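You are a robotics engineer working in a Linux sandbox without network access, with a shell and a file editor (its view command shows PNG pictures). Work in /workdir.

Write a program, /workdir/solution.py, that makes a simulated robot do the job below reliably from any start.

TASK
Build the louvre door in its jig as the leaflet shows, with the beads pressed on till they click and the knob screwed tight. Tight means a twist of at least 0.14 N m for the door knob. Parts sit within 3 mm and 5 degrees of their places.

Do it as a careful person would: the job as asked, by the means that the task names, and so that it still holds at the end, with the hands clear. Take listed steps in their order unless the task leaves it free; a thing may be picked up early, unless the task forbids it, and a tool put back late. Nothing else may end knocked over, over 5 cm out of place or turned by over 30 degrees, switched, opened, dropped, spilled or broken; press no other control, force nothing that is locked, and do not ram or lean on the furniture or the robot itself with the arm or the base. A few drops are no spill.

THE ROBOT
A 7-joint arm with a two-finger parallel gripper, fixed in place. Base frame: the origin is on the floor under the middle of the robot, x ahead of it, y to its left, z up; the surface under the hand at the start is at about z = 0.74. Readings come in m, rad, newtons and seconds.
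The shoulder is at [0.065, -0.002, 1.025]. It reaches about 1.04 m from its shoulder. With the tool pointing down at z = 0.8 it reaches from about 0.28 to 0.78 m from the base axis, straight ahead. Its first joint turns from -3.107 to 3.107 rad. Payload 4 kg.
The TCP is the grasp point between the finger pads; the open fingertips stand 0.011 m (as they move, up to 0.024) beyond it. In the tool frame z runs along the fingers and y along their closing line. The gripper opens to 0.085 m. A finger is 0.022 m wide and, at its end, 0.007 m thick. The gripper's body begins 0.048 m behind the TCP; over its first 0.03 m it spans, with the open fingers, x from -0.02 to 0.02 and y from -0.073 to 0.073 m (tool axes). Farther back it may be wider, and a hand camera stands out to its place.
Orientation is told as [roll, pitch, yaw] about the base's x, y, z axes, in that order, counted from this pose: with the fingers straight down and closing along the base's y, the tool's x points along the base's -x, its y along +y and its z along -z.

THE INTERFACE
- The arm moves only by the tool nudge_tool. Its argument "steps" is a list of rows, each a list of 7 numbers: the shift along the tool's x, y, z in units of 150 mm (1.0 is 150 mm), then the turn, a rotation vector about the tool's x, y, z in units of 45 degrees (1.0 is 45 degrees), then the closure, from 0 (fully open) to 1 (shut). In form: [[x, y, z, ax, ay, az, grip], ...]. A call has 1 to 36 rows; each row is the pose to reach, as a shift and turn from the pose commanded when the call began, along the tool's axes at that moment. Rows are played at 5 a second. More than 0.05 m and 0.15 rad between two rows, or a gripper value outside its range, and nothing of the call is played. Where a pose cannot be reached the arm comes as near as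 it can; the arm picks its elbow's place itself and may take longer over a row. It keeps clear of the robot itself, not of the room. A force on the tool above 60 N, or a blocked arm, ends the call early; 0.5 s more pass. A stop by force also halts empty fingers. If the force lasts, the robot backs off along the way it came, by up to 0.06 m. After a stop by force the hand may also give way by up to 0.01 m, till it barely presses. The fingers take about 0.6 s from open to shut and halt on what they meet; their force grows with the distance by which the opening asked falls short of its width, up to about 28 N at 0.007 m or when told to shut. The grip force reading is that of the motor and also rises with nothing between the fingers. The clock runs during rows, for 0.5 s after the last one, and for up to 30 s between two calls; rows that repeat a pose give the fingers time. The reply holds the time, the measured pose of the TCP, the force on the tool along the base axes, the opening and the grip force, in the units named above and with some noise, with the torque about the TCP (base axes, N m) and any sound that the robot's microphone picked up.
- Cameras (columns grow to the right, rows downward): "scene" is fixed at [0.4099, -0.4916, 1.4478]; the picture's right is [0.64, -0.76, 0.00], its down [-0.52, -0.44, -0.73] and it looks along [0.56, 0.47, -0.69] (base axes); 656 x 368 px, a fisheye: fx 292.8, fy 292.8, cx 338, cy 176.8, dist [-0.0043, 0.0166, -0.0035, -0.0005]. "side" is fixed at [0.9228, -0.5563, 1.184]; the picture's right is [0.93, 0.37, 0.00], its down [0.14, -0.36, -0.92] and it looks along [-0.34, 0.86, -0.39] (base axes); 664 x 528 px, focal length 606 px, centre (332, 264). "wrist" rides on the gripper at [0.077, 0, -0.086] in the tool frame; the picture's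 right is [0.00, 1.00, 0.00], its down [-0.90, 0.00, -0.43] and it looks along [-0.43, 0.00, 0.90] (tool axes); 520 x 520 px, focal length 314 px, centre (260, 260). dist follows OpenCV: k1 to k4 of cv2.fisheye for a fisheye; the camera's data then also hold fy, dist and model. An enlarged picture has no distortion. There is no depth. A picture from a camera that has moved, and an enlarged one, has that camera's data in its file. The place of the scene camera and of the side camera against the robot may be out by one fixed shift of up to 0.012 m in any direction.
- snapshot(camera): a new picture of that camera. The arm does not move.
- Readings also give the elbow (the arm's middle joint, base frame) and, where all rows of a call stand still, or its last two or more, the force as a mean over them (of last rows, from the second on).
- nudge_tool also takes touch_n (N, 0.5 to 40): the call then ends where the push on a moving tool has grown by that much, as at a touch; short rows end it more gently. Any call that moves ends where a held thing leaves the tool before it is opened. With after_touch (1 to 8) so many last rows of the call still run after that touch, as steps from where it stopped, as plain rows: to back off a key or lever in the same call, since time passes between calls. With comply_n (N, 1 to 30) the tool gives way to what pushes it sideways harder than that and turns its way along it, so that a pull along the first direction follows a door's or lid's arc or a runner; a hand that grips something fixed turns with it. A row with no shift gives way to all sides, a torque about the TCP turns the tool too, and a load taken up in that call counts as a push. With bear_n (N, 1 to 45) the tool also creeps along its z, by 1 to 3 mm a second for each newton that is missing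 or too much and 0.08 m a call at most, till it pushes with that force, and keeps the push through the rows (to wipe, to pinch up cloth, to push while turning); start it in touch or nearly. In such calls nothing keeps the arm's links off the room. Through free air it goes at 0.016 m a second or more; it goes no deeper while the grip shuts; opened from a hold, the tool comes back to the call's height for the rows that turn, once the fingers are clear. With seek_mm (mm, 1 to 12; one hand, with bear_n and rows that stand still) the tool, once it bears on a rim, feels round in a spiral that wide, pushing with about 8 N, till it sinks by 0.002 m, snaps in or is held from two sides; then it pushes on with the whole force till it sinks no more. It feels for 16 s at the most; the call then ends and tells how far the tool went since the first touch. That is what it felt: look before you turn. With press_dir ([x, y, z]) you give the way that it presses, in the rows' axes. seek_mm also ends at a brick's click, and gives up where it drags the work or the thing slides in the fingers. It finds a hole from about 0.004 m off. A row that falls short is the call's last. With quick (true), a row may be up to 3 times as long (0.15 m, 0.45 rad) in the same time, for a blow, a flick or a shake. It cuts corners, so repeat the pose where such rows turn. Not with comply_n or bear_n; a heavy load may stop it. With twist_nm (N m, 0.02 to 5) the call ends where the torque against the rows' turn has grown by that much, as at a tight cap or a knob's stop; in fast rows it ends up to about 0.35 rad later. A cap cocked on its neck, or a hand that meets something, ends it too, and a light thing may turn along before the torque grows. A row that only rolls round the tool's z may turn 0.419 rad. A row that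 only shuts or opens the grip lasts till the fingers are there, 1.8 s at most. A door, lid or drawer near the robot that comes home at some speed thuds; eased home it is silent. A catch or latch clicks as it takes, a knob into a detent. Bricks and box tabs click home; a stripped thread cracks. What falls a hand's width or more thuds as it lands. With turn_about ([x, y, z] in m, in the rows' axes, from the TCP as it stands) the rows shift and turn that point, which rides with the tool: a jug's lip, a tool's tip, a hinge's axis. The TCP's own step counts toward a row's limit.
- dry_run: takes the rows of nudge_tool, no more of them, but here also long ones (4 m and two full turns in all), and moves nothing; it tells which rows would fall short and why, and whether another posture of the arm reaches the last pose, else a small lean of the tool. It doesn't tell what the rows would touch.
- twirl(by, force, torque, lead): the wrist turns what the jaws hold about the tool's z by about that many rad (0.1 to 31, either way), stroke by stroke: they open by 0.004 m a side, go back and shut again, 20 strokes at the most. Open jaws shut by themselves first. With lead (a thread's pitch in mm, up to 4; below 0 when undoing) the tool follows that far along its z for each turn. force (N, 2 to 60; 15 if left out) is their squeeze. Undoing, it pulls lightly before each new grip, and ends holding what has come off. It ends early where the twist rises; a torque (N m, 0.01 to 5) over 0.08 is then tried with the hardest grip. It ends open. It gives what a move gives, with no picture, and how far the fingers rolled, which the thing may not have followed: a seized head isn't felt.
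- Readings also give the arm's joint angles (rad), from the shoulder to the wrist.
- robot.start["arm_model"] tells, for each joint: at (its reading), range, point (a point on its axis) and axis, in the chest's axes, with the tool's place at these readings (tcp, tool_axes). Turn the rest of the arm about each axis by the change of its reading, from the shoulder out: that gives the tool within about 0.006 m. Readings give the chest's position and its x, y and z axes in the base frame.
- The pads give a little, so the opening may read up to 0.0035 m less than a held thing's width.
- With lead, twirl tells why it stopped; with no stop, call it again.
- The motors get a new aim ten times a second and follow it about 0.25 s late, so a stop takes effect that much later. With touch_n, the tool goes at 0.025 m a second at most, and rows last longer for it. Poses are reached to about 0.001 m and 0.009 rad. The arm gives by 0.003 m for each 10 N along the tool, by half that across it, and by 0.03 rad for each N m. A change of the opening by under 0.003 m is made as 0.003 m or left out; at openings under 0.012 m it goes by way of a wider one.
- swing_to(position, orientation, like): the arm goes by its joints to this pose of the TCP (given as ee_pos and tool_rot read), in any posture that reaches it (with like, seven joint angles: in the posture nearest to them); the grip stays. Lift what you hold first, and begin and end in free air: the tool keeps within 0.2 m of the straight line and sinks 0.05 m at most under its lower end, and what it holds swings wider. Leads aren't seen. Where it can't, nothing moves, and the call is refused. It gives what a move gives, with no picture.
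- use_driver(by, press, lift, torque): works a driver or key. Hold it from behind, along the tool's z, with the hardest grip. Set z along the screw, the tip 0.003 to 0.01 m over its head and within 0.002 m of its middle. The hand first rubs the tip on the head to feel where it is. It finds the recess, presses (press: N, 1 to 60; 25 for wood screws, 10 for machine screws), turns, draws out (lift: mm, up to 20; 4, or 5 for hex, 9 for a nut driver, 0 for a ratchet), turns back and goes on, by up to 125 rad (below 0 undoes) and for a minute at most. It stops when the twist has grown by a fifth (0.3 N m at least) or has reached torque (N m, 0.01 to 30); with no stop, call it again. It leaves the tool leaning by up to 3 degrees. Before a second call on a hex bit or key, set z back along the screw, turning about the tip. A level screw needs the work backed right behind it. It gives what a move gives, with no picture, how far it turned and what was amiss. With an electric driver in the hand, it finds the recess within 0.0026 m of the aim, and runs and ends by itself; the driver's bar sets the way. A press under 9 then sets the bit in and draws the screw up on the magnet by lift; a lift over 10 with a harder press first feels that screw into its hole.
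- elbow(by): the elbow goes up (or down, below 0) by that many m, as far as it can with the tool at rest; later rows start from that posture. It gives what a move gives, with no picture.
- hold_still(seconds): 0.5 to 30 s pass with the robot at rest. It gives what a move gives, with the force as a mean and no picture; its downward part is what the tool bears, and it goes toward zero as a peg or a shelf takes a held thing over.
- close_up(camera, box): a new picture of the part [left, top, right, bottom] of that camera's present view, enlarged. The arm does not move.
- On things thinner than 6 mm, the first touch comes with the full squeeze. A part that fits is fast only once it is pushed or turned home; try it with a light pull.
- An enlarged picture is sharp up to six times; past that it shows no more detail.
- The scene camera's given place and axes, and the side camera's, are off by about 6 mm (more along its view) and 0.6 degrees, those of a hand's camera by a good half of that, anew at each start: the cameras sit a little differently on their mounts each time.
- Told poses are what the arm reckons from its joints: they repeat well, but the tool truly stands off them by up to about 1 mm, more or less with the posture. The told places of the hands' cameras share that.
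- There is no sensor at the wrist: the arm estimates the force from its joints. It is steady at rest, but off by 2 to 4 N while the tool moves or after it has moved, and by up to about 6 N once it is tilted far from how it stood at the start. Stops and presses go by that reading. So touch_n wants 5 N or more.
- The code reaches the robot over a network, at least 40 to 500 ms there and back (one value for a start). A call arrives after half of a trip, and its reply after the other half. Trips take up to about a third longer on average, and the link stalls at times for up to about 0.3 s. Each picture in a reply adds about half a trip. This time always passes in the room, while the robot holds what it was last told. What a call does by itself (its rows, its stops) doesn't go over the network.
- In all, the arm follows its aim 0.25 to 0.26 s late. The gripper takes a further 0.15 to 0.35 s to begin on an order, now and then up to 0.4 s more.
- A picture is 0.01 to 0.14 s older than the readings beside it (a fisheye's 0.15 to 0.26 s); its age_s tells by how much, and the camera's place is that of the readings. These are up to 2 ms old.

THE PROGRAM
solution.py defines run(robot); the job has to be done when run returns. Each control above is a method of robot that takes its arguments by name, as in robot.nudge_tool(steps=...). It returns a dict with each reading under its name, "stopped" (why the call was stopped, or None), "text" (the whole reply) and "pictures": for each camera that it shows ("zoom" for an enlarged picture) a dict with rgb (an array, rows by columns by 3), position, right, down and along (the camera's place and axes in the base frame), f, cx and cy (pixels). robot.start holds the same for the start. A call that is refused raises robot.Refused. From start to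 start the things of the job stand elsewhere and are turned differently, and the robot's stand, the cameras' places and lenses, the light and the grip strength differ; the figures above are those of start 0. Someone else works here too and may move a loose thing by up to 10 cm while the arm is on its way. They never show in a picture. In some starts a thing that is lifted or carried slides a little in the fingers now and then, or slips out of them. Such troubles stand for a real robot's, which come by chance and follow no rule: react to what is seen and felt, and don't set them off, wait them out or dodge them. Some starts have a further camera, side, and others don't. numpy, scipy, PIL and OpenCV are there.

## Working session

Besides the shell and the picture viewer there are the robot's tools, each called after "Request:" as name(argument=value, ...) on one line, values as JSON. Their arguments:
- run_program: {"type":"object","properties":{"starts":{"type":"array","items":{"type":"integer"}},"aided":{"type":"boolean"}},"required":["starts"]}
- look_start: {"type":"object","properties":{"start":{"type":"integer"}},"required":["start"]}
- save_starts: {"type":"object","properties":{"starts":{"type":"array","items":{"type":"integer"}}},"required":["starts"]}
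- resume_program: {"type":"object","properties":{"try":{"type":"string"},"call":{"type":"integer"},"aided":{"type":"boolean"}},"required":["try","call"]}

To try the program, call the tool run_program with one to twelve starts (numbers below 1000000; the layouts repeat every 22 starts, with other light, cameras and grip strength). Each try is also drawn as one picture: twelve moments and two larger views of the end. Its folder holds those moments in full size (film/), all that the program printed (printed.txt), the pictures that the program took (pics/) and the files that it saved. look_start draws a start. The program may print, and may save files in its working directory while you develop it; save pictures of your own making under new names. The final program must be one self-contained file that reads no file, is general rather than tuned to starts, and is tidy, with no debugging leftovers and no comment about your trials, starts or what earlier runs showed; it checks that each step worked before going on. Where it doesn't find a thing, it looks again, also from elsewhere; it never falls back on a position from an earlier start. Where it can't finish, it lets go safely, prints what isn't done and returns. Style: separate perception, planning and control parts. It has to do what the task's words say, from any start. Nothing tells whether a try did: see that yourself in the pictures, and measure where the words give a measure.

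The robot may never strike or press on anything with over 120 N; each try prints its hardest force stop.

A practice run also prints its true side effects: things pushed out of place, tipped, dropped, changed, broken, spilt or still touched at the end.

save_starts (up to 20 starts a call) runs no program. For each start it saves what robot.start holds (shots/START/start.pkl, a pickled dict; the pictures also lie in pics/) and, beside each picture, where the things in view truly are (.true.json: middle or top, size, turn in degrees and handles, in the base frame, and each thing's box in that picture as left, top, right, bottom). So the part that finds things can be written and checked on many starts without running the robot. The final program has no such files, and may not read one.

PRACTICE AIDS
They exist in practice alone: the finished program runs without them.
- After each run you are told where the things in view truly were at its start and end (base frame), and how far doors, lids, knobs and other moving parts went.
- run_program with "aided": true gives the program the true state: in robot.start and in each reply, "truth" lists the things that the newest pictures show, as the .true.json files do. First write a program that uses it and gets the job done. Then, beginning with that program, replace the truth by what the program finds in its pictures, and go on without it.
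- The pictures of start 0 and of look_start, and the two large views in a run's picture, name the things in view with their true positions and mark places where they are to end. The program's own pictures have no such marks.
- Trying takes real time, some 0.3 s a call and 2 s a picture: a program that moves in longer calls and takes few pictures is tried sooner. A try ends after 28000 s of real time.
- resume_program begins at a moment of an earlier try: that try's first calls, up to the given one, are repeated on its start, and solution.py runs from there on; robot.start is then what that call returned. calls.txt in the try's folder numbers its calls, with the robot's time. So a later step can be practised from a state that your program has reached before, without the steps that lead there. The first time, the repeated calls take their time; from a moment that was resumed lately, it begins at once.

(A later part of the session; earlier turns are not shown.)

```bash
cd /workdir && wc -l dev/src/*.py && cat dev/src/00_head.py dev/src/10_kit.py dev/src/20_perception.py
```

```text
   179 dev/src/00_head.py
    94 dev/src/10_kit.py
   236 dev/src/20_perception.py
   195 dev/src/22_fit.py
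    62 dev/src/24_scene.py
   206 dev/src/26_stray.py
   131 dev/src/30_planning.py
   192 dev/src/32_grips.py
   168 dev/src/40_control.py
   177 dev/src/50_lookout.py
   172 dev/src/52_handler.py
   284 dev/src/54_builder.py
  2096 total
"""Builds the louvre door in its jig: stiles, rails, pegs, slats, beads and knob.

Lengths are in millimetres, angles in degrees, forces in newtons and poses are 4 x 4 matrices.
Each part has its x along its length and its z up, and is gripped across its y.
The jig's x runs to the robot's right, its y away from the robot, and z = 0 is the top of its board.

Sections: geometry, the kit, perception, planning, control, the job.
"""
import collections
import functools
import itertools
import re

import cv2
import numpy as np
from scipy.ndimage import gaussian_filter1d
from scipy.optimize import least_squares
from scipy.spatial import ConvexHull, cKDTree
from scipy.spatial.transform import Rotation

TABLE_Z = 740.0


class Setback(Exception):
    """A step has not worked out."""


class Dropped(Setback):
    """The part has left the hand, at about this position."""

    def __init__(self, name, position):
        super().__init__(f'the {name} has slipped out of the fingers')
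        self.position = position


# ======================================================================================
# Geometry
# ======================================================================================

def frame(position=(0, 0, 0), axes=np.eye(3)):
    pose = np.eye(4)
    pose[:3, :3], pose[:3, 3] = axes, position
    return pose


def shift(x=0.0, y=0.0, z=0.0):
    return frame((x, y, z))


def turn(x=0.0, y=0.0, z=0.0):
    """The rotation with this rotation vector."""
    return frame(axes=Rotation.from_rotvec([x, y, z], degrees=True).as_matrix())


def offset(six):
    return shift(*six[:3]) @ turn(*six[3:])


def difference(start, end):
    """The six numbers for which start @ offset(six) is end."""
    step = inv(start) @ end
    return np.r_[step[:3, 3], Rotation.from_matrix(step[:3, :3]).as_rotvec(degrees=True)]


def inv(pose):
    return frame(-pose[:3, :3].T @ pose[:3, 3], pose[:3, :3].T)


def apply(pose, points):
    return np.asarray(points, float) @ pose[:3, :3].T + pose[:3, 3]


def norm(vectors):
    return np.linalg.norm(vectors, axis=-1)


def heading(vector):
    return np.degrees(np.arctan2(vector[1], vector[0]))


def wrap(angle, period=360):
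    return (angle + period / 2) % period - period / 2


def sin(angle):
    return np.sin(np.radians(angle))


def ramp(values, zero, one):
    return np.clip((values - zero) / (one - zero), 0, 1)


def grid(*axes):
    return np.array(list(itertools.product(*axes)), float)


def span(low, high, step):
    return np.linspace(low, high, int(np.ceil(abs(high - low) / step)) + 1)


def box(x, y, z):
    """Corners of a box; each argument is a (low, high) pair or a half size."""
    return grid(*[(-side, side) if np.isscalar(side) else side for side in (x, y, z)])


def lathe(*profile, centre=(0, 0)):
    """Corners of a round body about z with this profile of (radius, z) pairs."""
    angles = np.radians(np.arange(0, 360, 12))
    return np.array([(centre[0] + r * np.cos(a), centre[1] + r * np.sin(a), z) for r, z in profile for a in angles])


class Shape:
    """A rigid body made of convex solids, with notch edges on its top and round spots on its top or underside."""

    def __init__(self, name, solids, spots=(), notches=(), extras=()):
        self.name = name
        self.solids = list(solids)      # these give the outline in a picture
        self.spots = list(spots)        # (centre, radius, +1 if bright or -1 if dark)
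        self.notches = list(notches)    # (start, end, direction of the darker side)
        self.pieces = (*solids, *extras)
        self.planes = [np.unique(ConvexHull(piece).equations.round(5), axis=0) for piece in self.pieces]
        corners = np.vstack(self.pieces)
        self.low, self.high = corners.min(0), corners.max(0)
        self.middle = (np.vstack(solids).min(0) + np.vstack(solids).max(0)) / 2

    def distance(self, points):
        """A lower bound of each point's distance from the body; negative inside."""
        return np.min([(points @ p[:, :3].T + p[:, 3]).max(1) for p in self.planes], axis=0)

    def skin(self, step=15):
        """Points on the boxes round the body's solids."""
        points = []
        for solid in self.pieces:
            inside = grid(*[span(a, b, step) for a, b in zip(solid.min(0), solid.max(0))])
            points.append(inside[((inside == solid.min(0)) | (inside == solid.max(0))).any(1)])
        return np.vstack(points)

    def surface(self):
        """Points on the body itself."""
        skin = self.skin(4)
        return np.vstack([skin[self.distance(skin) < 0.5], *self.pieces])


class Thing:
    """A shape at a pose in the base frame."""

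    def __init__(self, shape, pose):
        self.shape, self.pose = shape, pose
        self.astray = False             # it may lie anyhow, not as it was laid out
        self.tries = 0                  # how often it has been chosen

    @property
    def position(self):
        return self.pose[:3, 3]

    @property
    def middle(self):
        return apply(self.pose, self.shape.middle)

    def aligned_with(self, pose, distance, angle):
        """Whether it lies near this pose, with its z along that pose's z one way or the other."""
        return norm(self.middle - apply(pose, self.shape.middle)) < distance and norm(np.cross(self.pose[:3, 2], pose[:3, 2])) < sin(angle)


def clearance(points, things, floor=TABLE_Z):
    """How far these points keep from the things and from the height of the floor under them (50 at the most)."""
    least = min(50.0, points[:, 2].min() - floor)
    for thing in things:
        local, reach = apply(inv(thing.pose), points), max(least, 0)
        local = local[((local > thing.shape.low - reach) & (local < thing.shape.high + reach)).all(1)]
        if len(local):
            least = min(least, thing.shape.distance(local).min())
    return least


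def inside(corners, points):
    """How far each point lies inside the polygon with these corners, seen from above."""
    sides = ConvexHull(corners).equations
    return -(points[..., :2] @ sides[:, :2].T + sides[:, 2]).max(-1)
# ======================================================================================
# The kit and the hand
# ======================================================================================

BOARD = 12.0                            # thickness of the jig's board
STILE_Y, RAIL_X = 88.0, 147.0           # middles of the stiles and rails in the jig
SLOT_X = 10.2 + 26.0 * np.arange(-4, 5)  # middles of the slots' mouths along a stile
PIN_X, PIN_Y = 90.0, 9.5                # a bead's pins on a stile, y towards the slots
STUD_Y = -13.0
BEAD_ROLL = 36.0                        # how a bead leans that lies on its pins and on one edge
SLOT_DEPTH = 33.6                       # from a slot's mouth to its bottom, at 45 degrees


def stile_shape(name, side):
    """A stile with its slots towards `side` (+1 or -1 along y); z = 0 is its underside."""
    spots = [((x, 0, 15), 4.25, -1) for x in (-RAIL_X, RAIL_X)]
    spots += [((x, side * PIN_Y, 30), 2.75, -1) for x in (-PIN_X, PIN_X)]
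    notches = []
    for x in SLOT_X:
        notches.append(((x - 5.45, side * 15, 30), (x - 5.45, side * 21, 30), (1, 0, 0)))
        notches.append(((x - 4.5, side * 14, 30), (x + 2, side * 14, 30), (0, side, 0)))
    stud = [lathe((3, 30), (3, 42), centre=(0, STUD_Y))] if side > 0 else []
    return Shape(name, [box(168, 22, (0, 15)), box(126, 22, (0, 30))], spots, notches, stud)


KNOB_STILE = stile_shape('knob stile', 1)
PLAIN_STILE = stile_shape('plain stile', -1)
STILES = (KNOB_STILE, PLAIN_STILE)
RAIL = Shape('rail', [box(110, 21, (15, 30)), box(66, 21, (0, 30))],
             spots=[((x, 0, 30), 4.25, -1) for x in (-STILE_Y, STILE_Y)])
PEG = Shape('peg', [lathe((3, 0), (4, 1.5), (4, 40.5), (3, 42))])
SLAT = Shape('slat', [np.vstack([box(73.5, 3, (1.5, 28.5)), box(73.5, 1.5, (0, 30))])])
BEAD = Shape('bead', [box(125, 12, (0, 8))], spots=[((x, 0, -7), 2.3, 1) for x in (-PIN_X, PIN_X)],
             extras=[lathe((2.5, -7), (2.5, 0), centre=(x, 0)) for x in (-PIN_X, PIN_X)])
KNOB = Shape('knob', [lathe((9, 0), (9, 0.8), (7.5, 7.5)), lathe((7.5, 7.5), (7.5, 12)),
                      lathe((7.5, 12), (16, 18), (16, 27.5), (14.8, 28.3), (8, 30.6), (1, 32))], spots=[((0, 0, 0), 3, -1)])

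JIG = Shape('jig', [box(195, 136.5, (-BOARD, 0))], extras=[box(116, 65.6, (0, 3))],
            spots=[((sx * x, sy * y, 10.1), 3.0, 1)
                   for x, y in ((138.4, 120.4), (178.4, 80.4)) for sx in (-1, 1) for sy in (-1, 1)])
FENCES = Shape('fences', [box(157, (110.4, 129), (0, 10)), box(157, (-129, -110.4), (0, 10)),
                          box((168.4, 187), 99, (0, 10)), box((-187, -168.4), 99, (0, 10))])
RACK = Shape('slat rack', [box(62, 121, (0, 8)), box((45, 55), 122, (0, 24)), box((-55, -45), 122, (0, 24))])
BLOCK = Shape('peg block', [box(32, 32, (0, 18))])
REST = Shape('bead rest', [box(65, 41, (0, 5)), box((55, 65), 41, (0, 12)), box((-65, -55), 41, (0, 12))])
LEAFLET = Shape('leaflet', [np.vstack([box(212, (0, 190), (0, 4)), box(212, (142, 152), (270, 278))])])
PEG_HOLES = grid((-18, 18), (-18, 18))
RACK_Y = 26.0 * np.arange(-4, 5)
SLOTS = [shift(x, 0, 30) @ turn(y=45) @ turn(z=90) for x in SLOT_X]      # a slat at each slot's mouth, in the jig
CONTENTS = {RACK: (SLAT, [shift(0, y, 15) for y in RACK_Y]), BLOCK: (PEG, [shift(x, y, 6) for x, y in PEG_HOLES])}
# Where parts sink into other things: (that thing, the part, its poses there).
SEATS = [*((holder, *contents) for holder, contents in CONTENTS.items()),
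         (JIG, SLAT, [slot @ shift(z=-SLOT_DEPTH) for slot in SLOTS]),
         (JIG, PEG, [shift(x, y, 15) for x, y in grid((-RAIL_X, RAIL_X), (-STILE_Y, STILE_Y))]),
         (KNOB_STILE, BEAD, [shift(0, PIN_Y, 30)]), (PLAIN_STILE, BEAD, [shift(0, -PIN_Y, 30)]),
         (KNOB_STILE, KNOB, [shift(0, STUD_Y, 36)])]
KNOB_WIDTH = 32.0

CAMERA_MOUNT = shift(76.7, 0, -86) @ turn(y=-25.5) @ turn(z=90)
FULL_GAP = 85.0


def slot_side(stile):
    return 1 if stile is KNOB_STILE else -1


def fingertip(gap):
    """How far the fingertips stand beyond the TCP at this opening."""
    return 24.2 - 57 * (1 - np.sqrt(1 - ((gap / 2 - 5.5) / 57) ** 2))


def finger_solids(gap):
    """Pads, their backing, the links and the palm, in the tool frame."""
    half, tip = gap / 2, fingertip(gap)
    finger = [box(12, (half, half + 8.5), (tip - 38, tip + 1)),
              box(10, (half + 2, half + 15), (tip - 38, tip - 4)),
              np.vstack([box(18, (half + 1.5, half + 15), (tip - 50, tip - 38)), box(18, (8, 21), (-82, -74))]),
              np.vstack([box(10, (half + 8, half + 35), (tip - 56, tip - 40)), box(10, (50, 75), (-90, -73))])]
    return finger + [solid * (1, -1, 1) for solid in finger] + [box(20, 28, (-80, -50.5))]


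@functools.lru_cache
def hand_points(gap):
    """Points on the outside of the hand, its camera and the wrist, in the tool frame."""
    half, tip = gap / 2, fingertip(gap)
    pad = grid((-11, -5.5, 0, 5.5, 11), (half, half + 7.5), (tip, tip - 6, tip - 12, tip - 24))
    backing = grid((-9, 0, 9), [half + 14], (tip - 5, tip - 12, tip - 24))
    links = grid((-19, 0, 19), (half + 8, half + 16), [tip - 37])
    elbows = np.vstack([grid((-9, 9), [half + 34], (tip - 41, tip - 52)), grid((-9, 9), [74], (-74, -90))])
    finger = np.vstack([pad, backing, links, elbows])
    boxes = [box(20, 20, (-75, -48)), box((-66, -38), 19, (-110, -64)), box((62, 104), 22, (-110, -72)),
             box((45, 95), 46, (-170, -125))]
    wrist = lathe(*[(47, z) for z in (-90, -130, -170, -220, -270, -320)])[::3]
    return np.vstack([finger, finger * (1, -1, 1), *boxes, wrist])
# ======================================================================================
# Perception
# ======================================================================================

class Optics:
    """What has been learnt about the hand camera: its place on the tool, the error of that, and its colours."""

    def __init__(self):
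        self.mount = CAMERA_MOUNT
        self.mount_error = np.eye(4)
        self.table_colour = None


class View:
    """One picture of the hand camera."""

    def __init__(self, picture, gap, optics):
        self.rgb = np.ascontiguousarray(picture['rgb'][..., :3])
        self.focal, self.centre = picture['f'], np.array([picture['cx'], picture['cy']]) - 0.5
        axes = Rotation.from_matrix(np.column_stack([picture[k] for k in ('right', 'down', 'along')])).as_matrix()
        self.told = frame(1000 * np.asarray(picture['position']), axes)
        self.optics = optics
        self.hidden = np.zeros(self.rgb.shape[:2], np.uint8)
        for solid in finger_solids(gap):
            self.paint(self.hidden, self.pixels(apply(inv(optics.mount @ optics.mount_error), solid)))
        self.hidden[[0, 1, -2, -1]] = self.hidden[:, [0, 1, -2, -1]] = 1
        self.depth = np.full(self.hidden.shape, 3000, np.float32)       # how far each pixel can see at the most

    @property
    def pose(self):
        return self.told @ self.optics.mount_error

    @property
    def hand(self):
        """The pose of the tool when the picture was taken."""
        return self.told @ inv(self.optics.mount)

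    def materials(self):
        return materials(self)

    def pixels(self, local):
        return self.focal * local[..., :2] / np.maximum(local[..., 2:], 5) + self.centre

    def rays(self, pixels):
        """The points at a depth of 1 that these pixels see, in the camera's frame."""
        return np.concatenate([(pixels - self.centre) / self.focal, np.ones((*pixels.shape[:-1], 1))], axis=-1)

    def project(self, points):
        return self.pixels(apply(inv(self.pose), points))

    def scale(self, points):
        """Pixels per millimetre at these points."""
        return self.focal / np.maximum(apply(inv(self.pose), points)[..., 2], 5)

    def sample(self, pixels, image=None, border=0):
        flat = np.asarray(pixels, np.float32).reshape(-1, pixels.shape[-2], 2)
        image = self.rgb.astype(np.float32) if image is None else image
        values = cv2.remap(image, flat, None, cv2.INTER_LINEAR, borderValue=(border,) * 4)
        return values.reshape(pixels.shape[:-1] + image.shape[2:])

    def covered(self, screens=()):
        """The mask of the pixels that the hand or these things take up."""
        mask = self.hidden.copy()
        for thing in screens:
            for solid in thing.shape.solids:
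                corners = apply(thing.pose, solid)
                self.paint(mask, self.project(corners), 1 + 0.8 * self.scale(corners.mean(0)))
        return mask

    @staticmethod
    def paint(mask, pixels, margin=0):
        hull = cv2.convexHull(np.clip(pixels, -30000, 30000).round().astype(np.int32))
        cv2.fillConvexPoly(mask, hull, 1)
        if margin:
            cv2.polylines(mask, [hull], True, 1, int(min(2 * margin + 1, 200)))


# ---- materials and the plan view -----------------------------------------------------

MATERIALS = ('table', 'wood', 'walnut', 'steel', 'brass', 'paper', 'pine', 'dark wood')


def log_colour(view):
    red, green, blue = cv2.split(np.log(cv2.GaussianBlur(view.rgb.astype(np.float32), (0, 0), 0.7) + 6))
    return np.dstack([red - green, blue - green, green])


def is_green(colours):
    return (colours[..., 0] < -0.07) & (colours[..., 1] < 0) & (colours[..., 2] > 4)


def table_colour(views):
    """The median colour of the green table top, or None where too little of it shows."""
    colours = np.vstack([log_colour(view)[view.hidden == 0][::7] for view in views])
    green = colours[is_green(colours)]
    return np.median(green, axis=0) if len(green) > 1500 else None


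def materials(view):
    """For each pixel, how much it looks like each of MATERIALS (0 to 1)."""
    reference, own = view.optics.table_colour.copy(), table_colour([view])
    if own is not None:
        reference[2] = own[2]
    warm, blue, light = cv2.split((log_colour(view) - reference).astype(np.float32))
    yellow = warm - blue + 0.2 * ramp(view.rgb[..., 0].astype(np.float32), 245, 253) * ramp(blue, 0.02, -0.03)
    bright, burnt_out = ramp(light, -0.2, 0.02), ramp(view.rgb[..., :2].min(2).astype(np.float32), 243, 252)
    return np.dstack([ramp(warm, 0.17, 0.09) * ramp(abs(blue), 0.15, 0.09) * ramp(light, -1.2, -0.9),
                      np.maximum(ramp(yellow, 0.28, 0.38) * bright, burnt_out),
                      ramp(warm, 0.17, 0.27) * ramp(light, 0.05, -0.08) * ramp(blue, -0.2, -0.1),
                      ramp(blue, 0.1, 0.16) * ramp(warm, 0.32, 0.25),
                      ramp(blue, -0.25, -0.38) * ramp(light, -0.3, 0),
                      ramp(yellow, 0.36, 0.3) * ramp(warm, 0.1, 0.17) * bright,
                      np.maximum(ramp(yellow, 0.28, 0.38) * np.maximum(bright, ramp(blue, -0.15, -0.25)), burnt_out),
                      ramp(warm, 0.14, 0.24) * ramp(light, 0.05, -0.15)]).astype(np.float32)


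class PlanView:
    """The materials that some pictures show in a level plane, seen as from straight above."""

    CELL = 2.0

    def __init__(self, views, height, low, high, screens=()):
        self.height, self.origin = height, np.asarray(low[:2], float)
        x, y = np.meshgrid(*[np.arange(a, b, self.CELL) for a, b in zip(low[:2], high[:2])])
        points = np.dstack([x, y, np.full_like(x, height)])
        total, weights = np.zeros(x.shape + (len(MATERIALS),), np.float32), np.zeros(x.shape, np.float32)
        for view in views:
            pixels, eye = view.project(points), view.pose[:3, 3]
            steepness = (eye[2] - height) / norm(points - eye)
            weight = (view.sample(pixels, view.covered(screens), 1) == 0) * (steepness > 0.5) * steepness ** 12
            total += weight[..., None] * np.dstack([view.sample(pixels, view.materials[..., :4].copy()),
                                                    view.sample(pixels, view.materials[..., 4:].copy())])
            weights += weight
        self.layers = {name: total[..., k] / np.maximum(weights, 1e-9) for k, name in enumerate(MATERIALS)}
        self.layers['seen'] = (weights > 0).astype(np.float32)

    def cells(self, points):
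        return (np.asarray(points)[..., :2] - self.origin) / self.CELL

    def places(self, mask, stride=2):
        return np.argwhere(mask[::stride, ::stride])[:, ::-1] * stride * self.CELL + self.origin

    def erase(self, thing, margin=2):
        """Takes a thing that is already known out of the plan."""
        mask = np.zeros(self.layers['seen'].shape, np.uint8)
        View.paint(mask, self.cells(apply(thing.pose, box(*zip(thing.shape.low, thing.shape.high)))), margin / self.CELL)
        for name in ('wood', 'brass', 'paper', 'pine') + (() if thing.shape is REST else ('walnut',)):
            self.layers[name][mask > 0] = 0

    def scores(self, pattern, places, yaws):
        """How well the pattern matches at each yaw (rows) and place (columns)."""
        result = np.zeros((len(yaws), len(places)), np.float32)
        cells = self.cells(places).astype(np.float32)
        for row, yaw in zip(result, yaws):
            axes = turn(z=yaw)[:2, :2] / self.CELL
            for layer, weight, points in pattern.zones:
                where = cells[:, None] + (points @ axes.T).astype(np.float32)
                row += weight * cv2.remap(self.layers[layer], where, None, cv2.INTER_LINEAR).mean(1)
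        return result

    def refine(self, pattern, place, yaw, step):
        """The best (score, level pose at the table's height) near this place and yaw."""
        places, yaws = place + grid(span(-5, 5, 1), span(-5, 5, 1)), yaw + np.linspace(-step, step, 9)
        scores = self.scores(pattern, places, yaws)
        row, column = np.unravel_index(scores.argmax(), scores.shape)
        return scores.max(), shift(*places[column], TABLE_Z) @ turn(z=yaws[row])

    def find(self, pattern, count, within):
        """The best matches of a pattern as (score, pose)."""
        layer, _, points = pattern.zones[0]
        places = self.places(within & (cv2.blur(self.layers[layer], (pattern.blur, pattern.blur)) > 0.15))[:30000]
        step = min(pattern.period, np.degrees(5 / norm(points).max()))
        yaws = np.arange(0, pattern.period, step)
        if not len(places):
            return []
        scores, found = self.scores(pattern, places, yaws), []
        while len(found) < count and scores.max() > 0.7 * pattern.least:
            left, matches = scores.max(0), []
            for _ in range(12):
                best = left.argmax()
                matches.append(self.refine(pattern, places[best], yaws[scores[:, best].argmax()], step))
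                left[norm(places - places[best]) < 10] = 0
            score, pose = max(matches, key=lambda match: match[0])
            if score < pattern.least:
                break
            found.append((score, pose))
            local = apply(inv(pose), np.c_[places, np.full(len(places), TABLE_Z)])[:, :2]
            scores[:, (abs(local) < abs(points).max(0) + 10).all(1)] = 0
        return found


class Pattern:
    """How a thing looks from above: zones of (layer, weight, points), the first of them its body."""

    def __init__(self, height, period, least, blur, *zones):
        self.height, self.period, self.least, self.blur, self.zones = height, period, least, blur, zones


def bar_pattern(layer, height, length, width, least):
    """A bar of this half length and half width with something else around it."""
    along, across = span(6 - length, length - 6, 12), span(4 - width, width - 4, 12)
    return Pattern(height, 180, least, 5, (layer, 0.6, grid(along, across)),
                   (layer, 0.4, grid((4 - length, length - 4), across)),
                   (layer, -0.5, grid(along, (-width - 6, width + 6))),
                   (layer, -0.5, grid((-length - 7, length + 7), across)))


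def ring(radius, count=12, centres=((0, 0),)):
    angles = np.arange(count) * 2 * np.pi / count
    return np.vstack([centre + radius * np.c_[np.cos(angles), np.sin(angles)] for centre in np.asarray(centres)])


JIG_PATTERN = Pattern(15, 180, 0.5, 15, ('steel', 0.5, grid(span(-110, 110, 28), span(-58, 58, 29))),
                      ('steel', 0.5, np.vstack([grid(span(-120, 120, 30), (-120, 120)), grid((-178, 178), span(-60, 60, 20))])),
                      ('steel', -1, np.vstack([grid(span(-120, 120, 30), (-73, 73)), grid((-126, 126), span(-60, 60, 20))])))
STILE_PATTERN = bar_pattern('wood', 26, 168, 20, 0.55)
RAIL_PATTERN = bar_pattern('wood', 30, 110, 21, 0.55)
BEAD_PATTERN = bar_pattern('walnut', 17, 125, 12, 0.5)
RACK_PATTERN = Pattern(41, 180, 0.55, 15, ('wood', 0.3, grid(span(-40, 40, 20), RACK_Y)),
                       ('wood', 0.8, grid((-69, 69), RACK_Y)), ('wood', -0.8, grid((-69, 69), RACK_Y[1:] - 13)),
                       ('wood', -0.4, grid((-79, 79), RACK_Y)))
BLOCK_PATTERN = Pattern(18, 90, 0.6, 9, ('wood', 0.6, np.vstack([ring(8, 4), ring(18, 4), ring(28, 4), box(28, 28, 0)[::2, :2]])),
                        ('wood', 0.4, np.vstack([grid((-29, 29), (-6, 6)), grid((-6, 6), (-29, 29))])),
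                        ('wood', -1, np.vstack([grid((-36, 36), span(-28, 28, 14)), grid(span(-28, 28, 14), (-36, 36))])))
REST_PATTERN = Pattern(10, 180, 0.35, 15, ('pine', 0.5, grid(span(-60, 60, 15), span(-36, 36, 8))),
                       ('pine', 0.6, grid((-63, 63), span(-36, 36, 8))), ('pine', -0.6, grid((-71, 71), span(-36, 36, 8))),
                       ('table', -0.8, grid(span(-60, 60, 20), span(-37, 37, 18))),
                       ('table', 0.4, grid(span(-60, 60, 20), (-47, 47))))
KNOB_PATTERN = Pattern(24, 30, 0.36, 3, ('wood', 0.5, np.vstack([ring(5), ring(12)])), ('brass', 0.6, ring(11)),
                       ('wood', -0.7, ring(22, 24)), ('paper', -1, ring(30, 24)))
LEAFLET_PATTERN = Pattern(0, 360, 0.55, 3, ('paper', 0.8, grid(span(-200, 200, 16), [5])),
                          ('paper', -0.8, grid(span(-200, 200, 16), [-5])),
                          ('paper', 0.2, grid((-204, 204), (4, 8))), ('paper', -0.2, grid((-222, 222), (0, 4))))
PATTERNS = {KNOB_STILE: STILE_PATTERN, PLAIN_STILE: STILE_PATTERN, RAIL: RAIL_PATTERN, BEAD: BEAD_PATTERN,
            KNOB: KNOB_PATTERN, RACK: RACK_PATTERN, BLOCK: BLOCK_PATTERN, REST: REST_PATTERN}
```

```bash
cd /workdir && cat dev/src/22_fit.py dev/src/24_scene.py
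```

```text
# ---- fitting a shape to the edges in pictures ----------------------------------------

OUTLINE, NOTCH, SPOT = range(3)


def along_edges(view, pose, starts, ends, pitch=6):
    """Points along these edges of a shape: (points, their edge's index, share of a full sample)."""
    length = norm(view.project(apply(pose, ends)) - view.project(apply(pose, starts)))
    counts = np.clip(np.round(length / pitch), 1, 300).astype(int)
    edge = np.repeat(np.arange(len(starts)), counts)
    part = np.concatenate([(np.arange(n) + 0.5) / n for n in counts])
    return starts[edge] + part[:, None] * (ends - starts)[edge], edge, np.minimum(length / pitch, 1)[edge]


def normals_in_picture(view, pose, starts, ends, beside):
    """Unit normals of these edges in the picture, pointing away from the points `beside` them."""
    a, b, c = (view.project(apply(pose, points)) for points in (starts, ends, beside))
    normals = (b - a)[:, ::-1] * (1, -1) / np.maximum(norm(b - a), 1e-9)[:, None]
    return normals * np.where(((c - a) * normals).sum(1) > 0, -1, 1)[:, None]


class Edges:
    """Samples of the edges that a shape at some pose should show in one picture."""

    def __init__(self, view, shape, pose, covered):
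        self.view = view
        groups = self.outline(shape, pose) + self.marks(shape, pose)
        points, normals, weights, kinds = (np.concatenate(column) for column in zip(*groups))
        pixels = view.project(apply(pose, points))
        clear = view.sample(pixels[:, None] + normals[:, None] * [[-2], [0], [2]], covered, 1).max(1) == 0
        clear &= apply(inv(view.pose) @ pose, points)[:, 2] < view.sample(pixels[None], view.depth)[0] + 3
        self.points, self.normals, self.weights, self.kinds = points[clear], normals[clear], weights[clear], kinds[clear]
        self.pixels = pixels[clear]
        self.scale = view.scale(apply(pose, self.points))
        self.covered = covered

    def outline(self, shape, pose):
        hulls, groups = [], []
        for solid in shape.solids:
            pixels = self.view.project(apply(pose, solid))
            starts = solid[cv2.convexHull(pixels.astype(np.float32), returnPoints=False).ravel()]
            ends = np.roll(starts, -1, axis=0)
            normals = normals_in_picture(self.view, pose, starts, ends, np.tile(solid.mean(0), (len(starts), 1)))
            hulls.append((starts, ends, normals, (normals * self.view.project(apply(pose, starts))).sum(1)))
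        for own in hulls:
            points, edge, weights = along_edges(self.view, pose, own[0], own[1])
            outside = self.view.project(apply(pose, points)) + 0.5 * own[2][edge]
            keep = np.ones(len(points), bool)
            for other in hulls:
                keep &= (outside @ other[2].T > other[3]).any(1)
            groups.append((points[keep], own[2][edge][keep], weights[keep], np.full(keep.sum(), OUTLINE)))
        return groups

    def marks(self, shape, pose):
        """Notches and the rims of spots that face the camera; their normals point to the brighter side."""
        eye = apply(inv(pose), self.view.pose[:3, 3])
        from_above, from_below = eye[2] > shape.high[2] + 20, eye[2] < -0.5 * norm(eye)
        lines = [(NOTCH, a, b, np.add(a, dark)) for a, b, dark in shape.notches if from_above]
        for centre, radius, sign in shape.spots:
            if from_above if centre[2] > 0 else from_below:
                rim = centre + np.c_[ring(radius / np.cos(np.pi / 24), 24), np.zeros(24)]
                lines += [(SPOT, a, b, a + sign * (a - centre)) for a, b in zip(rim, np.roll(rim, -1, axis=0))]
        if not lines:
            return []
        kinds, starts, ends, darker = (np.array(column) for column in zip(*lines))
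        points, edge, weights = along_edges(self.view, pose, starts, ends, pitch=3)
        return [(points, normals_in_picture(self.view, pose, starts, ends, darker)[edge], weights, kinds[edge])]

    def responses(self, reach):
        """Offsets along the normals (pixels), how much each looks like the edge expected, and the glare there."""
        half = np.ceil(reach * np.median(self.scale) + 1.5)
        steps = np.arange(-half - 4, half + 4.1, 0.5)
        across = self.pixels[:, None] + self.normals[:, None] * steps[:, None]
        tangents = self.normals[:, None, ::-1] * (1, -1)
        colours = np.mean([self.view.sample(across + k * tangents) for k in (-1.2, 0, 1.2)], axis=0)
        slope = 2 * gaussian_filter1d(colours, 2, axis=1, order=1)
        inside = np.roll(gaussian_filter1d(colours, 2, axis=1), 5, axis=1) + 6
        warm = np.log(inside[..., 0] / inside[..., 2]) - self.view.optics.table_colour[:2] @ (1, -1)
        burnt_out = ramp(colours[..., :2].min(2), 243, 252)
        woody = np.maximum(ramp(warm, 0.1, 0.25), np.roll(burnt_out, 5, axis=1))
        response = np.where((self.kinds == OUTLINE)[:, None], norm(slope) * (0.2 + 0.8 * woody),
                            np.maximum(slope.sum(2), 0) / np.sqrt(3))
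        response /= 20 + gaussian_filter1d(colours.mean(2), 4, axis=1) / 8
        response *= self.view.sample(across, self.covered, 1) == 0
        glare = 0.7 * (np.roll(burnt_out, 4, axis=1) - np.roll(burnt_out, -4, axis=1))
        return steps[8:-8], response[:, 8:-8], glare[:, 8:-8]

    def measure(self, reach):
        """Finds for each sample the edge within `reach` millimetres of it."""
        self.targets = self.strength = np.zeros(len(self.points))
        if not len(self.points):
            return self
        steps, response, glare = self.responses(reach)
        peaks = (response >= np.roll(response, 1, 1)) & (response > np.roll(response, -1, 1))
        peaks[:, [0, -1]] = False
        merit = peaks * np.sqrt(response) * np.exp(-0.7 * (steps / steps[-1]) ** 2)
        rows, best = np.arange(len(merit)), np.clip(merit.argmax(1), 1, len(steps) - 2)
        before, peak, after = (response[rows, best + k] for k in (-1, 0, 1))
        found = steps[best] + 0.25 * np.clip((after - before) / np.maximum(2 * peak - before - after, 1e-6), -1, 1)
        self.targets = (self.pixels * self.normals).sum(1) + found - glare[rows, best]
        self.strength = ramp(peak, 0.07, 0.3) * (merit.max(1) > 0)
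        return self

    def misses(self, pose):
        """Distances (mm) of the samples from the edges found, were the shape at this pose."""
        return ((self.view.project(apply(pose, self.points)) * self.normals).sum(1) - self.targets) / self.scale

    def residuals(self, pose, tolerance):
        """The misses, weighted so that a least-squares fit heeds far-off edges little."""
        spread = np.hypot(tolerance, 0.35 / self.scale)
        misses = self.misses(pose) / spread
        weight = self.weights * self.strength * np.where(self.kinds == SPOT, 2, 1)
        return np.sign(misses) * np.sqrt(weight * np.log1p(misses ** 2))

    def agreement(self, pose):
        """For each sample, whether a clear edge lies where the pose has it."""
        return ramp(self.strength, 0.1, 0.4) * (abs(self.misses(pose)) < np.hypot(0.45, 0.9 / self.scale))


class Fit:
    """The pose at which a shape matches some pictures best, starting from a guess.

    `freedom` tells how far each of the pose's six numbers may be off, in the frame `pivot` of the shape.
    `screens` are things that hide it.
    """

    def __init__(self, views, shape, guess, freedom, reach=4.0, screens=(), pivot=np.eye(4)):
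        self.shape, self.pose = shape, guess
        freedom, amounts = np.asarray(freedom, float), np.zeros(6)
        covers = [view.covered(screens) for view in views]
        about, back = guess @ pivot, inv(pivot)

        def posed(values):
            return about @ offset(values * freedom) @ back

        for step in (reach, reach, reach / 2, min(reach / 2, 1.2), 0.7, 0.5):
            self.edges = [Edges(v, shape, self.pose, c).measure(step) for v, c in zip(views, covers)]
            amounts = least_squares(
                lambda values: np.concatenate([values] + [e.residuals(posed(values), step / 4) for e in self.edges]),
                amounts, method='lm', max_nfev=60, diff_step=None).x
            self.pose = posed(amounts)
        self.weights = np.concatenate([e.weights for e in self.edges])
        self.kinds = np.concatenate([e.kinds for e in self.edges])
        self.agreed = np.concatenate([e.agreement(self.pose) for e in self.edges])

    def support(self, *kinds):
        """The share of the edges in view (of these kinds) that the pictures bear out."""
        weights = self.weights * (np.isin(self.kinds, kinds) if kinds else 1)
        return float(weights @ self.agreed / (weights.sum() + 3))


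def best_fit(views, guesses, freedom, **options):
    """The best of the fits that start from these things."""
    fits = [Fit(views, guess.shape, guess.pose, freedom, **options) for guess in guesses]
    return max(fits, key=lambda fit: fit.support() + fit.support(NOTCH, SPOT))


def first_good_fit(views, shape, guesses, freedom, **options):
    """The fit from the first of these poses that is well borne out, or else the best one."""
    best = None
    for guess in guesses:
        fit = Fit(views, shape, guess, freedom, reach=3, **options)
        best = fit if best is None or fit.support() > best.support() + 0.03 else best
        if best.support() > 0.8:
            break
    return best


def calibrate(views, guess):
    """Finds the camera's error of mounting from pictures of the empty jig; returns the jig's pose and the fit's error."""
    optics = views[0].optics
    poses = [Fit([view], JIG, guess, (8, 8, 3, 1, 1, 2), reach=8).pose for view in views]
    freedom, values = np.array([4, 4, 4, 0.5, 0.5, 0.5, 10, 10, 1, 0.05, 0.05, 3]), np.zeros(12)
    for reach in (1.5, 0.8):
        edges = [Edges(view, JIG, pose, view.hidden).measure(reach) for view, pose in zip(views, poses)]

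        def residuals(values, tolerance):
            optics.mount_error = offset((values * freedom)[:6])
            pose = guess @ offset((values * freedom)[6:])
            return np.concatenate([3 * values] + [e.residuals(pose, tolerance) * np.where(e.kinds == SPOT, 1, 0.4)
                                                  for e in edges])

        for tolerance in (5, 0.5):
            values = least_squares(residuals, values, args=(tolerance,), method='lm').x
        residuals(values, 1)
        poses = [guess @ offset((values * freedom)[6:])] * len(views)
    misses = np.concatenate([e.misses(poses[0])[e.strength > 0.3] for e in edges])
    return poses[0], np.median(abs(misses)) if len(misses) > 100 else np.inf


def reconcile(accounts):
    """The two shifts, in the base frame and in the tool frame, that lead from the first pose of each pair to the second."""
    terms = np.vstack([np.c_[np.eye(3), read[:3, :3]] for read, _ in accounts] + [np.diag([0.2, 0.2, 1, 0.1, 0.1, 0.05])])
    gaps = np.concatenate([told[:3, 3] - read[:3, 3] for read, told in accounts] + [np.zeros(6)])
    return np.linalg.lstsq(terms, gaps, rcond=None)[0].reshape(2, 3)
# ---- finding the things on the table -------------------------------------------------

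def table_outline(views):
    """The corners of the table top."""
    plan = PlanView(views, TABLE_Z, (-500, -1300), (1400, 1300))
    green = cv2.morphologyEx((plan.layers['table'] > 0.7).astype(np.uint8), cv2.MORPH_OPEN, np.ones((5, 5)))
    count, labels, stats, _ = cv2.connectedComponentsWithStats(cv2.dilate(green, np.ones((9, 9))))
    if count < 2:
        raise Setback('the table is not in view')
    top = plan.places((labels == 1 + stats[1:, cv2.CC_STAT_AREA].argmax()) & (green > 0))
    return cv2.boxPoints(cv2.minAreaRect(top.astype(np.float32))).astype(float)


def search(views, pattern, count, table, known=(), near=None, radius=300):
    """Level poses at which these pictures show the pattern on the table, leaving out what is known."""
    low, high = table.min(0) - 40, table.max(0) + 40
    if near is not None:
        low, high = near[:2] - radius, near[:2] + radius
    plan = PlanView(views, TABLE_Z + pattern.height, low, high, [t for t in known if t.shape is LEAFLET])
    within = np.zeros(plan.layers['seen'].shape, np.uint8)
    View.paint(within, plan.cells(table + 0.06 * (table.mean(0) - table)))
    for thing in known:
        if thing.shape is not LEAFLET:
            plan.erase(thing)
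    return [pose for _, pose in plan.find(pattern, count, within > 0)]


def has_gone(view, thing):
    """Whether the picture shows bare table where this part was lying."""
    pattern = PATTERNS[thing.shape]
    points = apply(thing.pose, np.pad(pattern.zones[0][2], ((0, 0), (0, 1))))
    points[:, 2] = TABLE_Z + pattern.height
    pixels = view.project(points)[None]
    return np.mean(view.sample(pixels, view.materials[..., 0].copy()) * (view.sample(pixels, view.hidden, 1) == 0)) > 0.12


def shows_table(view):
    """Whether the green table top shows in the middle third of the picture."""
    return is_green(np.array_split(log_colour(view), 3, axis=1)[1]).mean() > 0.06


def clutter(views, table, known):
    """Places on the table that are neither bare nor taken up by a known thing."""
    plans = [PlanView([view], TABLE_Z, table.min(0), table.max(0)) for view in views]
    taken = np.max([plan.layers['table'] for plan in plans], axis=0) < 0.5
    places = plans[0].places(cv2.erode(taken.astype(np.uint8), np.ones((5, 5))), 4)
    for thing in known:
        local = apply(inv(thing.pose), np.c_[places, np.full(len(places), TABLE_Z)])
        places = places[((local < thing.shape.low - 12) | (local > thing.shape.high + 12))[:, :2].any(1)]
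    return places


def ways_to_lie(shape, pose):
    """What a part may be that a pattern has found at this level pose."""
    if shape in STILES:
        return [Thing(stile, pose @ shift(x) @ turn(z=yaw)) for stile in STILES for yaw in (0, 180) for x in (-4, 4)]
    if shape is BEAD:
        return [Thing(shape, pose @ shift(0, 4 * sin(roll), z - 12) @ turn(x=roll))
                for z, roll in ((12, 0), (7, 0), (7, BEAD_ROLL), (7, -BEAD_ROLL))]
    if shape in (KNOB, BLOCK):
        return [Thing(shape, pose @ shift(x, y)) for x, y in ((0, 0), *ring(4, 4))]
    return [Thing(shape, pose)]
```

```bash
cd /workdir && cat dev/src/50_lookout.py
```

```text
# ======================================================================================
# The job: looking
# ======================================================================================

LYING = (6, 6, 0.03, 0.005, 0.005, 3)   # how far a first guess may be off, for a thing that lies flat
KIT = (((RACK,), 1), (STILES, 2), ((RAIL,), 2), ((BEAD,), 2), ((BLOCK,), 1), ((REST,), 1), ((KNOB,), 1))
LEAST_MERIT, SURE_MERIT = 1.0, 1.25     # of a find in a hunt


def close_range(shape):
    """The distance from which a thing fills the picture."""
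    return 2.4 * max(shape.high[0], 80)


class Lookout:
    """Moves the camera about and keeps the world up to date."""

    def __init__(self, arm, world):
        self.arm, self.world = arm, world
        self.surveys = 0

    def look_from(self, pose):
        self.arm.travel(self.world, pose)
        return self.arm.look()

    def look_at(self, target, distance, yaw=None, **options):
        yaw = heading(target - SHOULDER) if yaw is None else yaw
        return self.look_from(self.world.viewpoint(target, distance, yaw, self.arm.gap, **options))

    def look_round(self, target, distance, count):
        """Pictures of one spot from four sides, which change with the count."""
        outward = heading(target - SHOULDER) + 20 * (count % 3 - 1)
        return [self.look_at(target, distance, outward + aside, slant=slant, tilt=tilt)
                for aside, slant, tilt in ((90, 12, 10), (0, 14, 0), (0, 2, -26), (-90, 12, 10))]

    def survey(self):
        """Pictures of the whole table, from an inner and an outer ring about the robot; other ones each time."""
        first, views, azimuths = np.clip(polar(self.arm.aim)[0], -70, 70) + 13 * (self.surveys % 3), [], []
        self.surveys += 1
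        for way in (np.arange(first, 125, 30), np.arange(first - 30, -125, -30)):
            for azimuth in way:
                views.append(self.look_from(from_polar([azimuth, 410, 1150, 0, -10, 0])))
                if shows_table(views[-1]):
                    azimuths.append(azimuth)
                elif azimuths:
                    break
        for azimuth in sorted(azimuths):
            views.append(self.look_from(from_polar([azimuth, 600, 1130, 0, -33, 0])))
        return views

    def find_the_kit(self):
        """Finds the table and what stands on it; returns the jig's pose."""
        world, views = self.world, self.survey()
        self.arm.optics.table_colour = table_colour(views)
        if self.arm.optics.table_colour is None:
            raise Setback('the table is not in view')
        world.table = table_outline(views)
        world.things = [Thing(LEAFLET, pose) for pose in search(views, LEAFLET_PATTERN, 1, world.table)]
        found = search(views, JIG_PATTERN, 1, world.table, world.things)
        if not found:
            raise Setback('the jig is not in view')
        facing_away = found[0][:3, 1] @ (found[0][:3, 3] - SHOULDER) > 0
        jig = self.gauge(found[0] @ shift(z=BOARD) @ turn(z=0 if facing_away else 180))
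        world.add(JIG, jig)
        world.add(FENCES, jig)
        if not self.take_stock(views):
            self.take_stock(self.survey())
        return jig

    def gauge(self, jig):
        """Calibrates the camera on the empty jig; returns the jig's exact pose."""
        yaw = heading(jig[:3, 1])
        views = [self.look_at(apply(jig, (x, y, 10)), distance, yaw + more, lean=lean, slant=slant)
                 for x, y, distance, more, lean, slant in ((0, 70, 330, 0, 22, 10), (-158, 100, 160, 90, 0, 10),
                                                           (0, 0, 330, 90, 0, 20), (0, 0, 400, 0, 0, 8),
                                                           (158, -100, 150, 0, 0, 10), (0, 0, 330, -90, 0, 20))]
        jig, error = calibrate(views, jig)
        if error > 0.6:
            self.arm.optics.mount_error = np.eye(4)
            raise Setback('the jig cannot be made out')
        return jig

    def take_stock(self, views):
        """Adds what a survey shows of the things that are still missing; True if none is missing then."""
        world = self.world
        for (shape, *alike), count in KIT:
            for pose in self.matches(views, shape, count - len(world.all(shape, *alike)), world.things):
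                holder = world.add(shape, pose)
                part, places = CONTENTS.get(shape, (None, ()))
                for place in places:
                    world.add(part, holder.pose @ place)
        world.clutter = cKDTree(clutter(views, world.table, world.things))
        return all(len(world.all(*shapes)) == count for shapes, count in KIT)

    def matches(self, views, shape, count, known, near=None):
        """Rough poses of things of this shape; a bead is taken to be as high as on its rest."""
        poses = search(views, PATTERNS[shape], count, self.world.table, known, near)
        return [pose @ shift(z=12 if shape is BEAD else 0) for pose in poses]

    def nearest_match(self, view, thing, unsure):
        """The rough pose at which a picture shows the thing, leaving out all but the `unsure` things."""
        known = [other for other in self.world.things if other not in unsure]
        poses = self.matches([view], thing.shape, 2, known, thing.position)
        return min(poses, key=lambda pose: norm(pose[:3, 3] - thing.position), default=None)

    def locate(self, thing):
        """Corrects the pose of a loose part."""
        if thing.astray or not self.recognise(thing):
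            thing.astray = True
            self.hunt(thing)

    def recognise(self, thing):
        """Looks for a thing that lies flat near its last place; corrects its pose and those of moved neighbours."""
        world = self.world
        for distance, aside in ((close_range(thing.shape), 0), (400, 0), (close_range(thing.shape), 60)):
            view = self.look_at(thing.position, distance, heading(thing.position - SHOULDER) + aside, slant=12)
            moved = [other for other in world.loose(*STILES, RAIL, BEAD, KNOB)
                     if other is not thing and not other.astray and has_gone(view, other)]
            pose = self.nearest_match(view, thing, [thing, *moved, *(world.loose(PEG) if thing.shape is BLOCK else ())])
            if pose is not None and self.make_out(view, thing, pose):
                while moved:
                    pose = self.nearest_match(view, moved[-1], moved)
                    neighbour = moved.pop()
                    neighbour.pose = neighbour.pose if pose is None else pose
                return True
        return False

    def hunt(self, thing):
        """Finds a part that may lie anyhow: round its last place, or else on the whole table."""
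        arm, world, shape = self.arm, self.world, thing.shape
        last = np.r_[thing.middle[:2], TABLE_Z + 25]

        def search_in(views, centre, radius):
            return Hunt(views, shape, world.others(thing), world.seats(thing), lambda points: (
                (inside(world.table, points) > 0) & (norm((points - centre)[..., :2]) < radius + shape.high[0])))

        arm.set_gap(arm.gap + 10)
        arm.line(shift(z=40) @ arm.aim, 10)
        arm.set_gap(0)
        finds, visited = [], []
        for radius in (230, np.inf):
            views = self.survey() if radius == np.inf else self.look_round(last, max(close_range(shape), 300), thing.tries)
            for rough in search_in(views, last, radius).likeliest()[:4]:
                middle = apply(rough, shape.middle)
                if all(norm(middle - place) > 25 for place in visited) and all(merit < SURE_MERIT for merit, _ in finds):
                    visited.append(middle)
                    finds.append(search_in(self.look_round(middle, close_range(shape), thing.tries), middle, 40).find())
            merit, pose = max(finds, key=lambda find: find[0])
            if merit > LEAST_MERIT:
                thing.pose = pose
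                return
        thing.pose = shift(*last[:2])
        raise Setback(f'the {shape.name} is not to be seen on the table')

    def make_out(self, view, thing, pose):
        """Gives the thing the exact pose near this rough one; False where the pictures do not bear it out."""
        views, freedom = [view], LYING
        if thing.shape is BEAD:
            outward = heading(pose[:3, 3] - SHOULDER)
            across = outward + wrap(heading(pose[:3, 0]) + 90 - outward, 180)
            views = [self.look_at(pose[:3, 3], 240, across, slant=slant, tilt=tilt) for slant, tilt in ((22, 0), (-4, -18))]
            freedom = (4, 4, 0.02, 0.05, 0.01, 2)
        if thing.shape is KNOB:
            views = [self.arm.close_up(view, pose[:3, 3], margin=50)]
        guesses = [guess for guess in ways_to_lie(thing.shape, pose) if guess.shape.name not in self.world.fitted]
        fit = best_fit(views, guesses, freedom, screens=self.world.all(LEAFLET))
        if fit.support() < 0.55 or fit.shape in (*STILES, RAIL) and fit.support(NOTCH, SPOT) < 0.6:
            return False
        thing.shape, thing.pose = fit.shape, fit.pose
        return True

    def locate_pegs(self):
        """Takes a close look at the peg block, and sets the pegs in its holes."""
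        block = self.world.all(BLOCK)[0]
        self.recognise(block)
        for peg, place in zip(self.world.all(PEG), CONTENTS[BLOCK][1]):
            peg.pose = block.pose @ place
```

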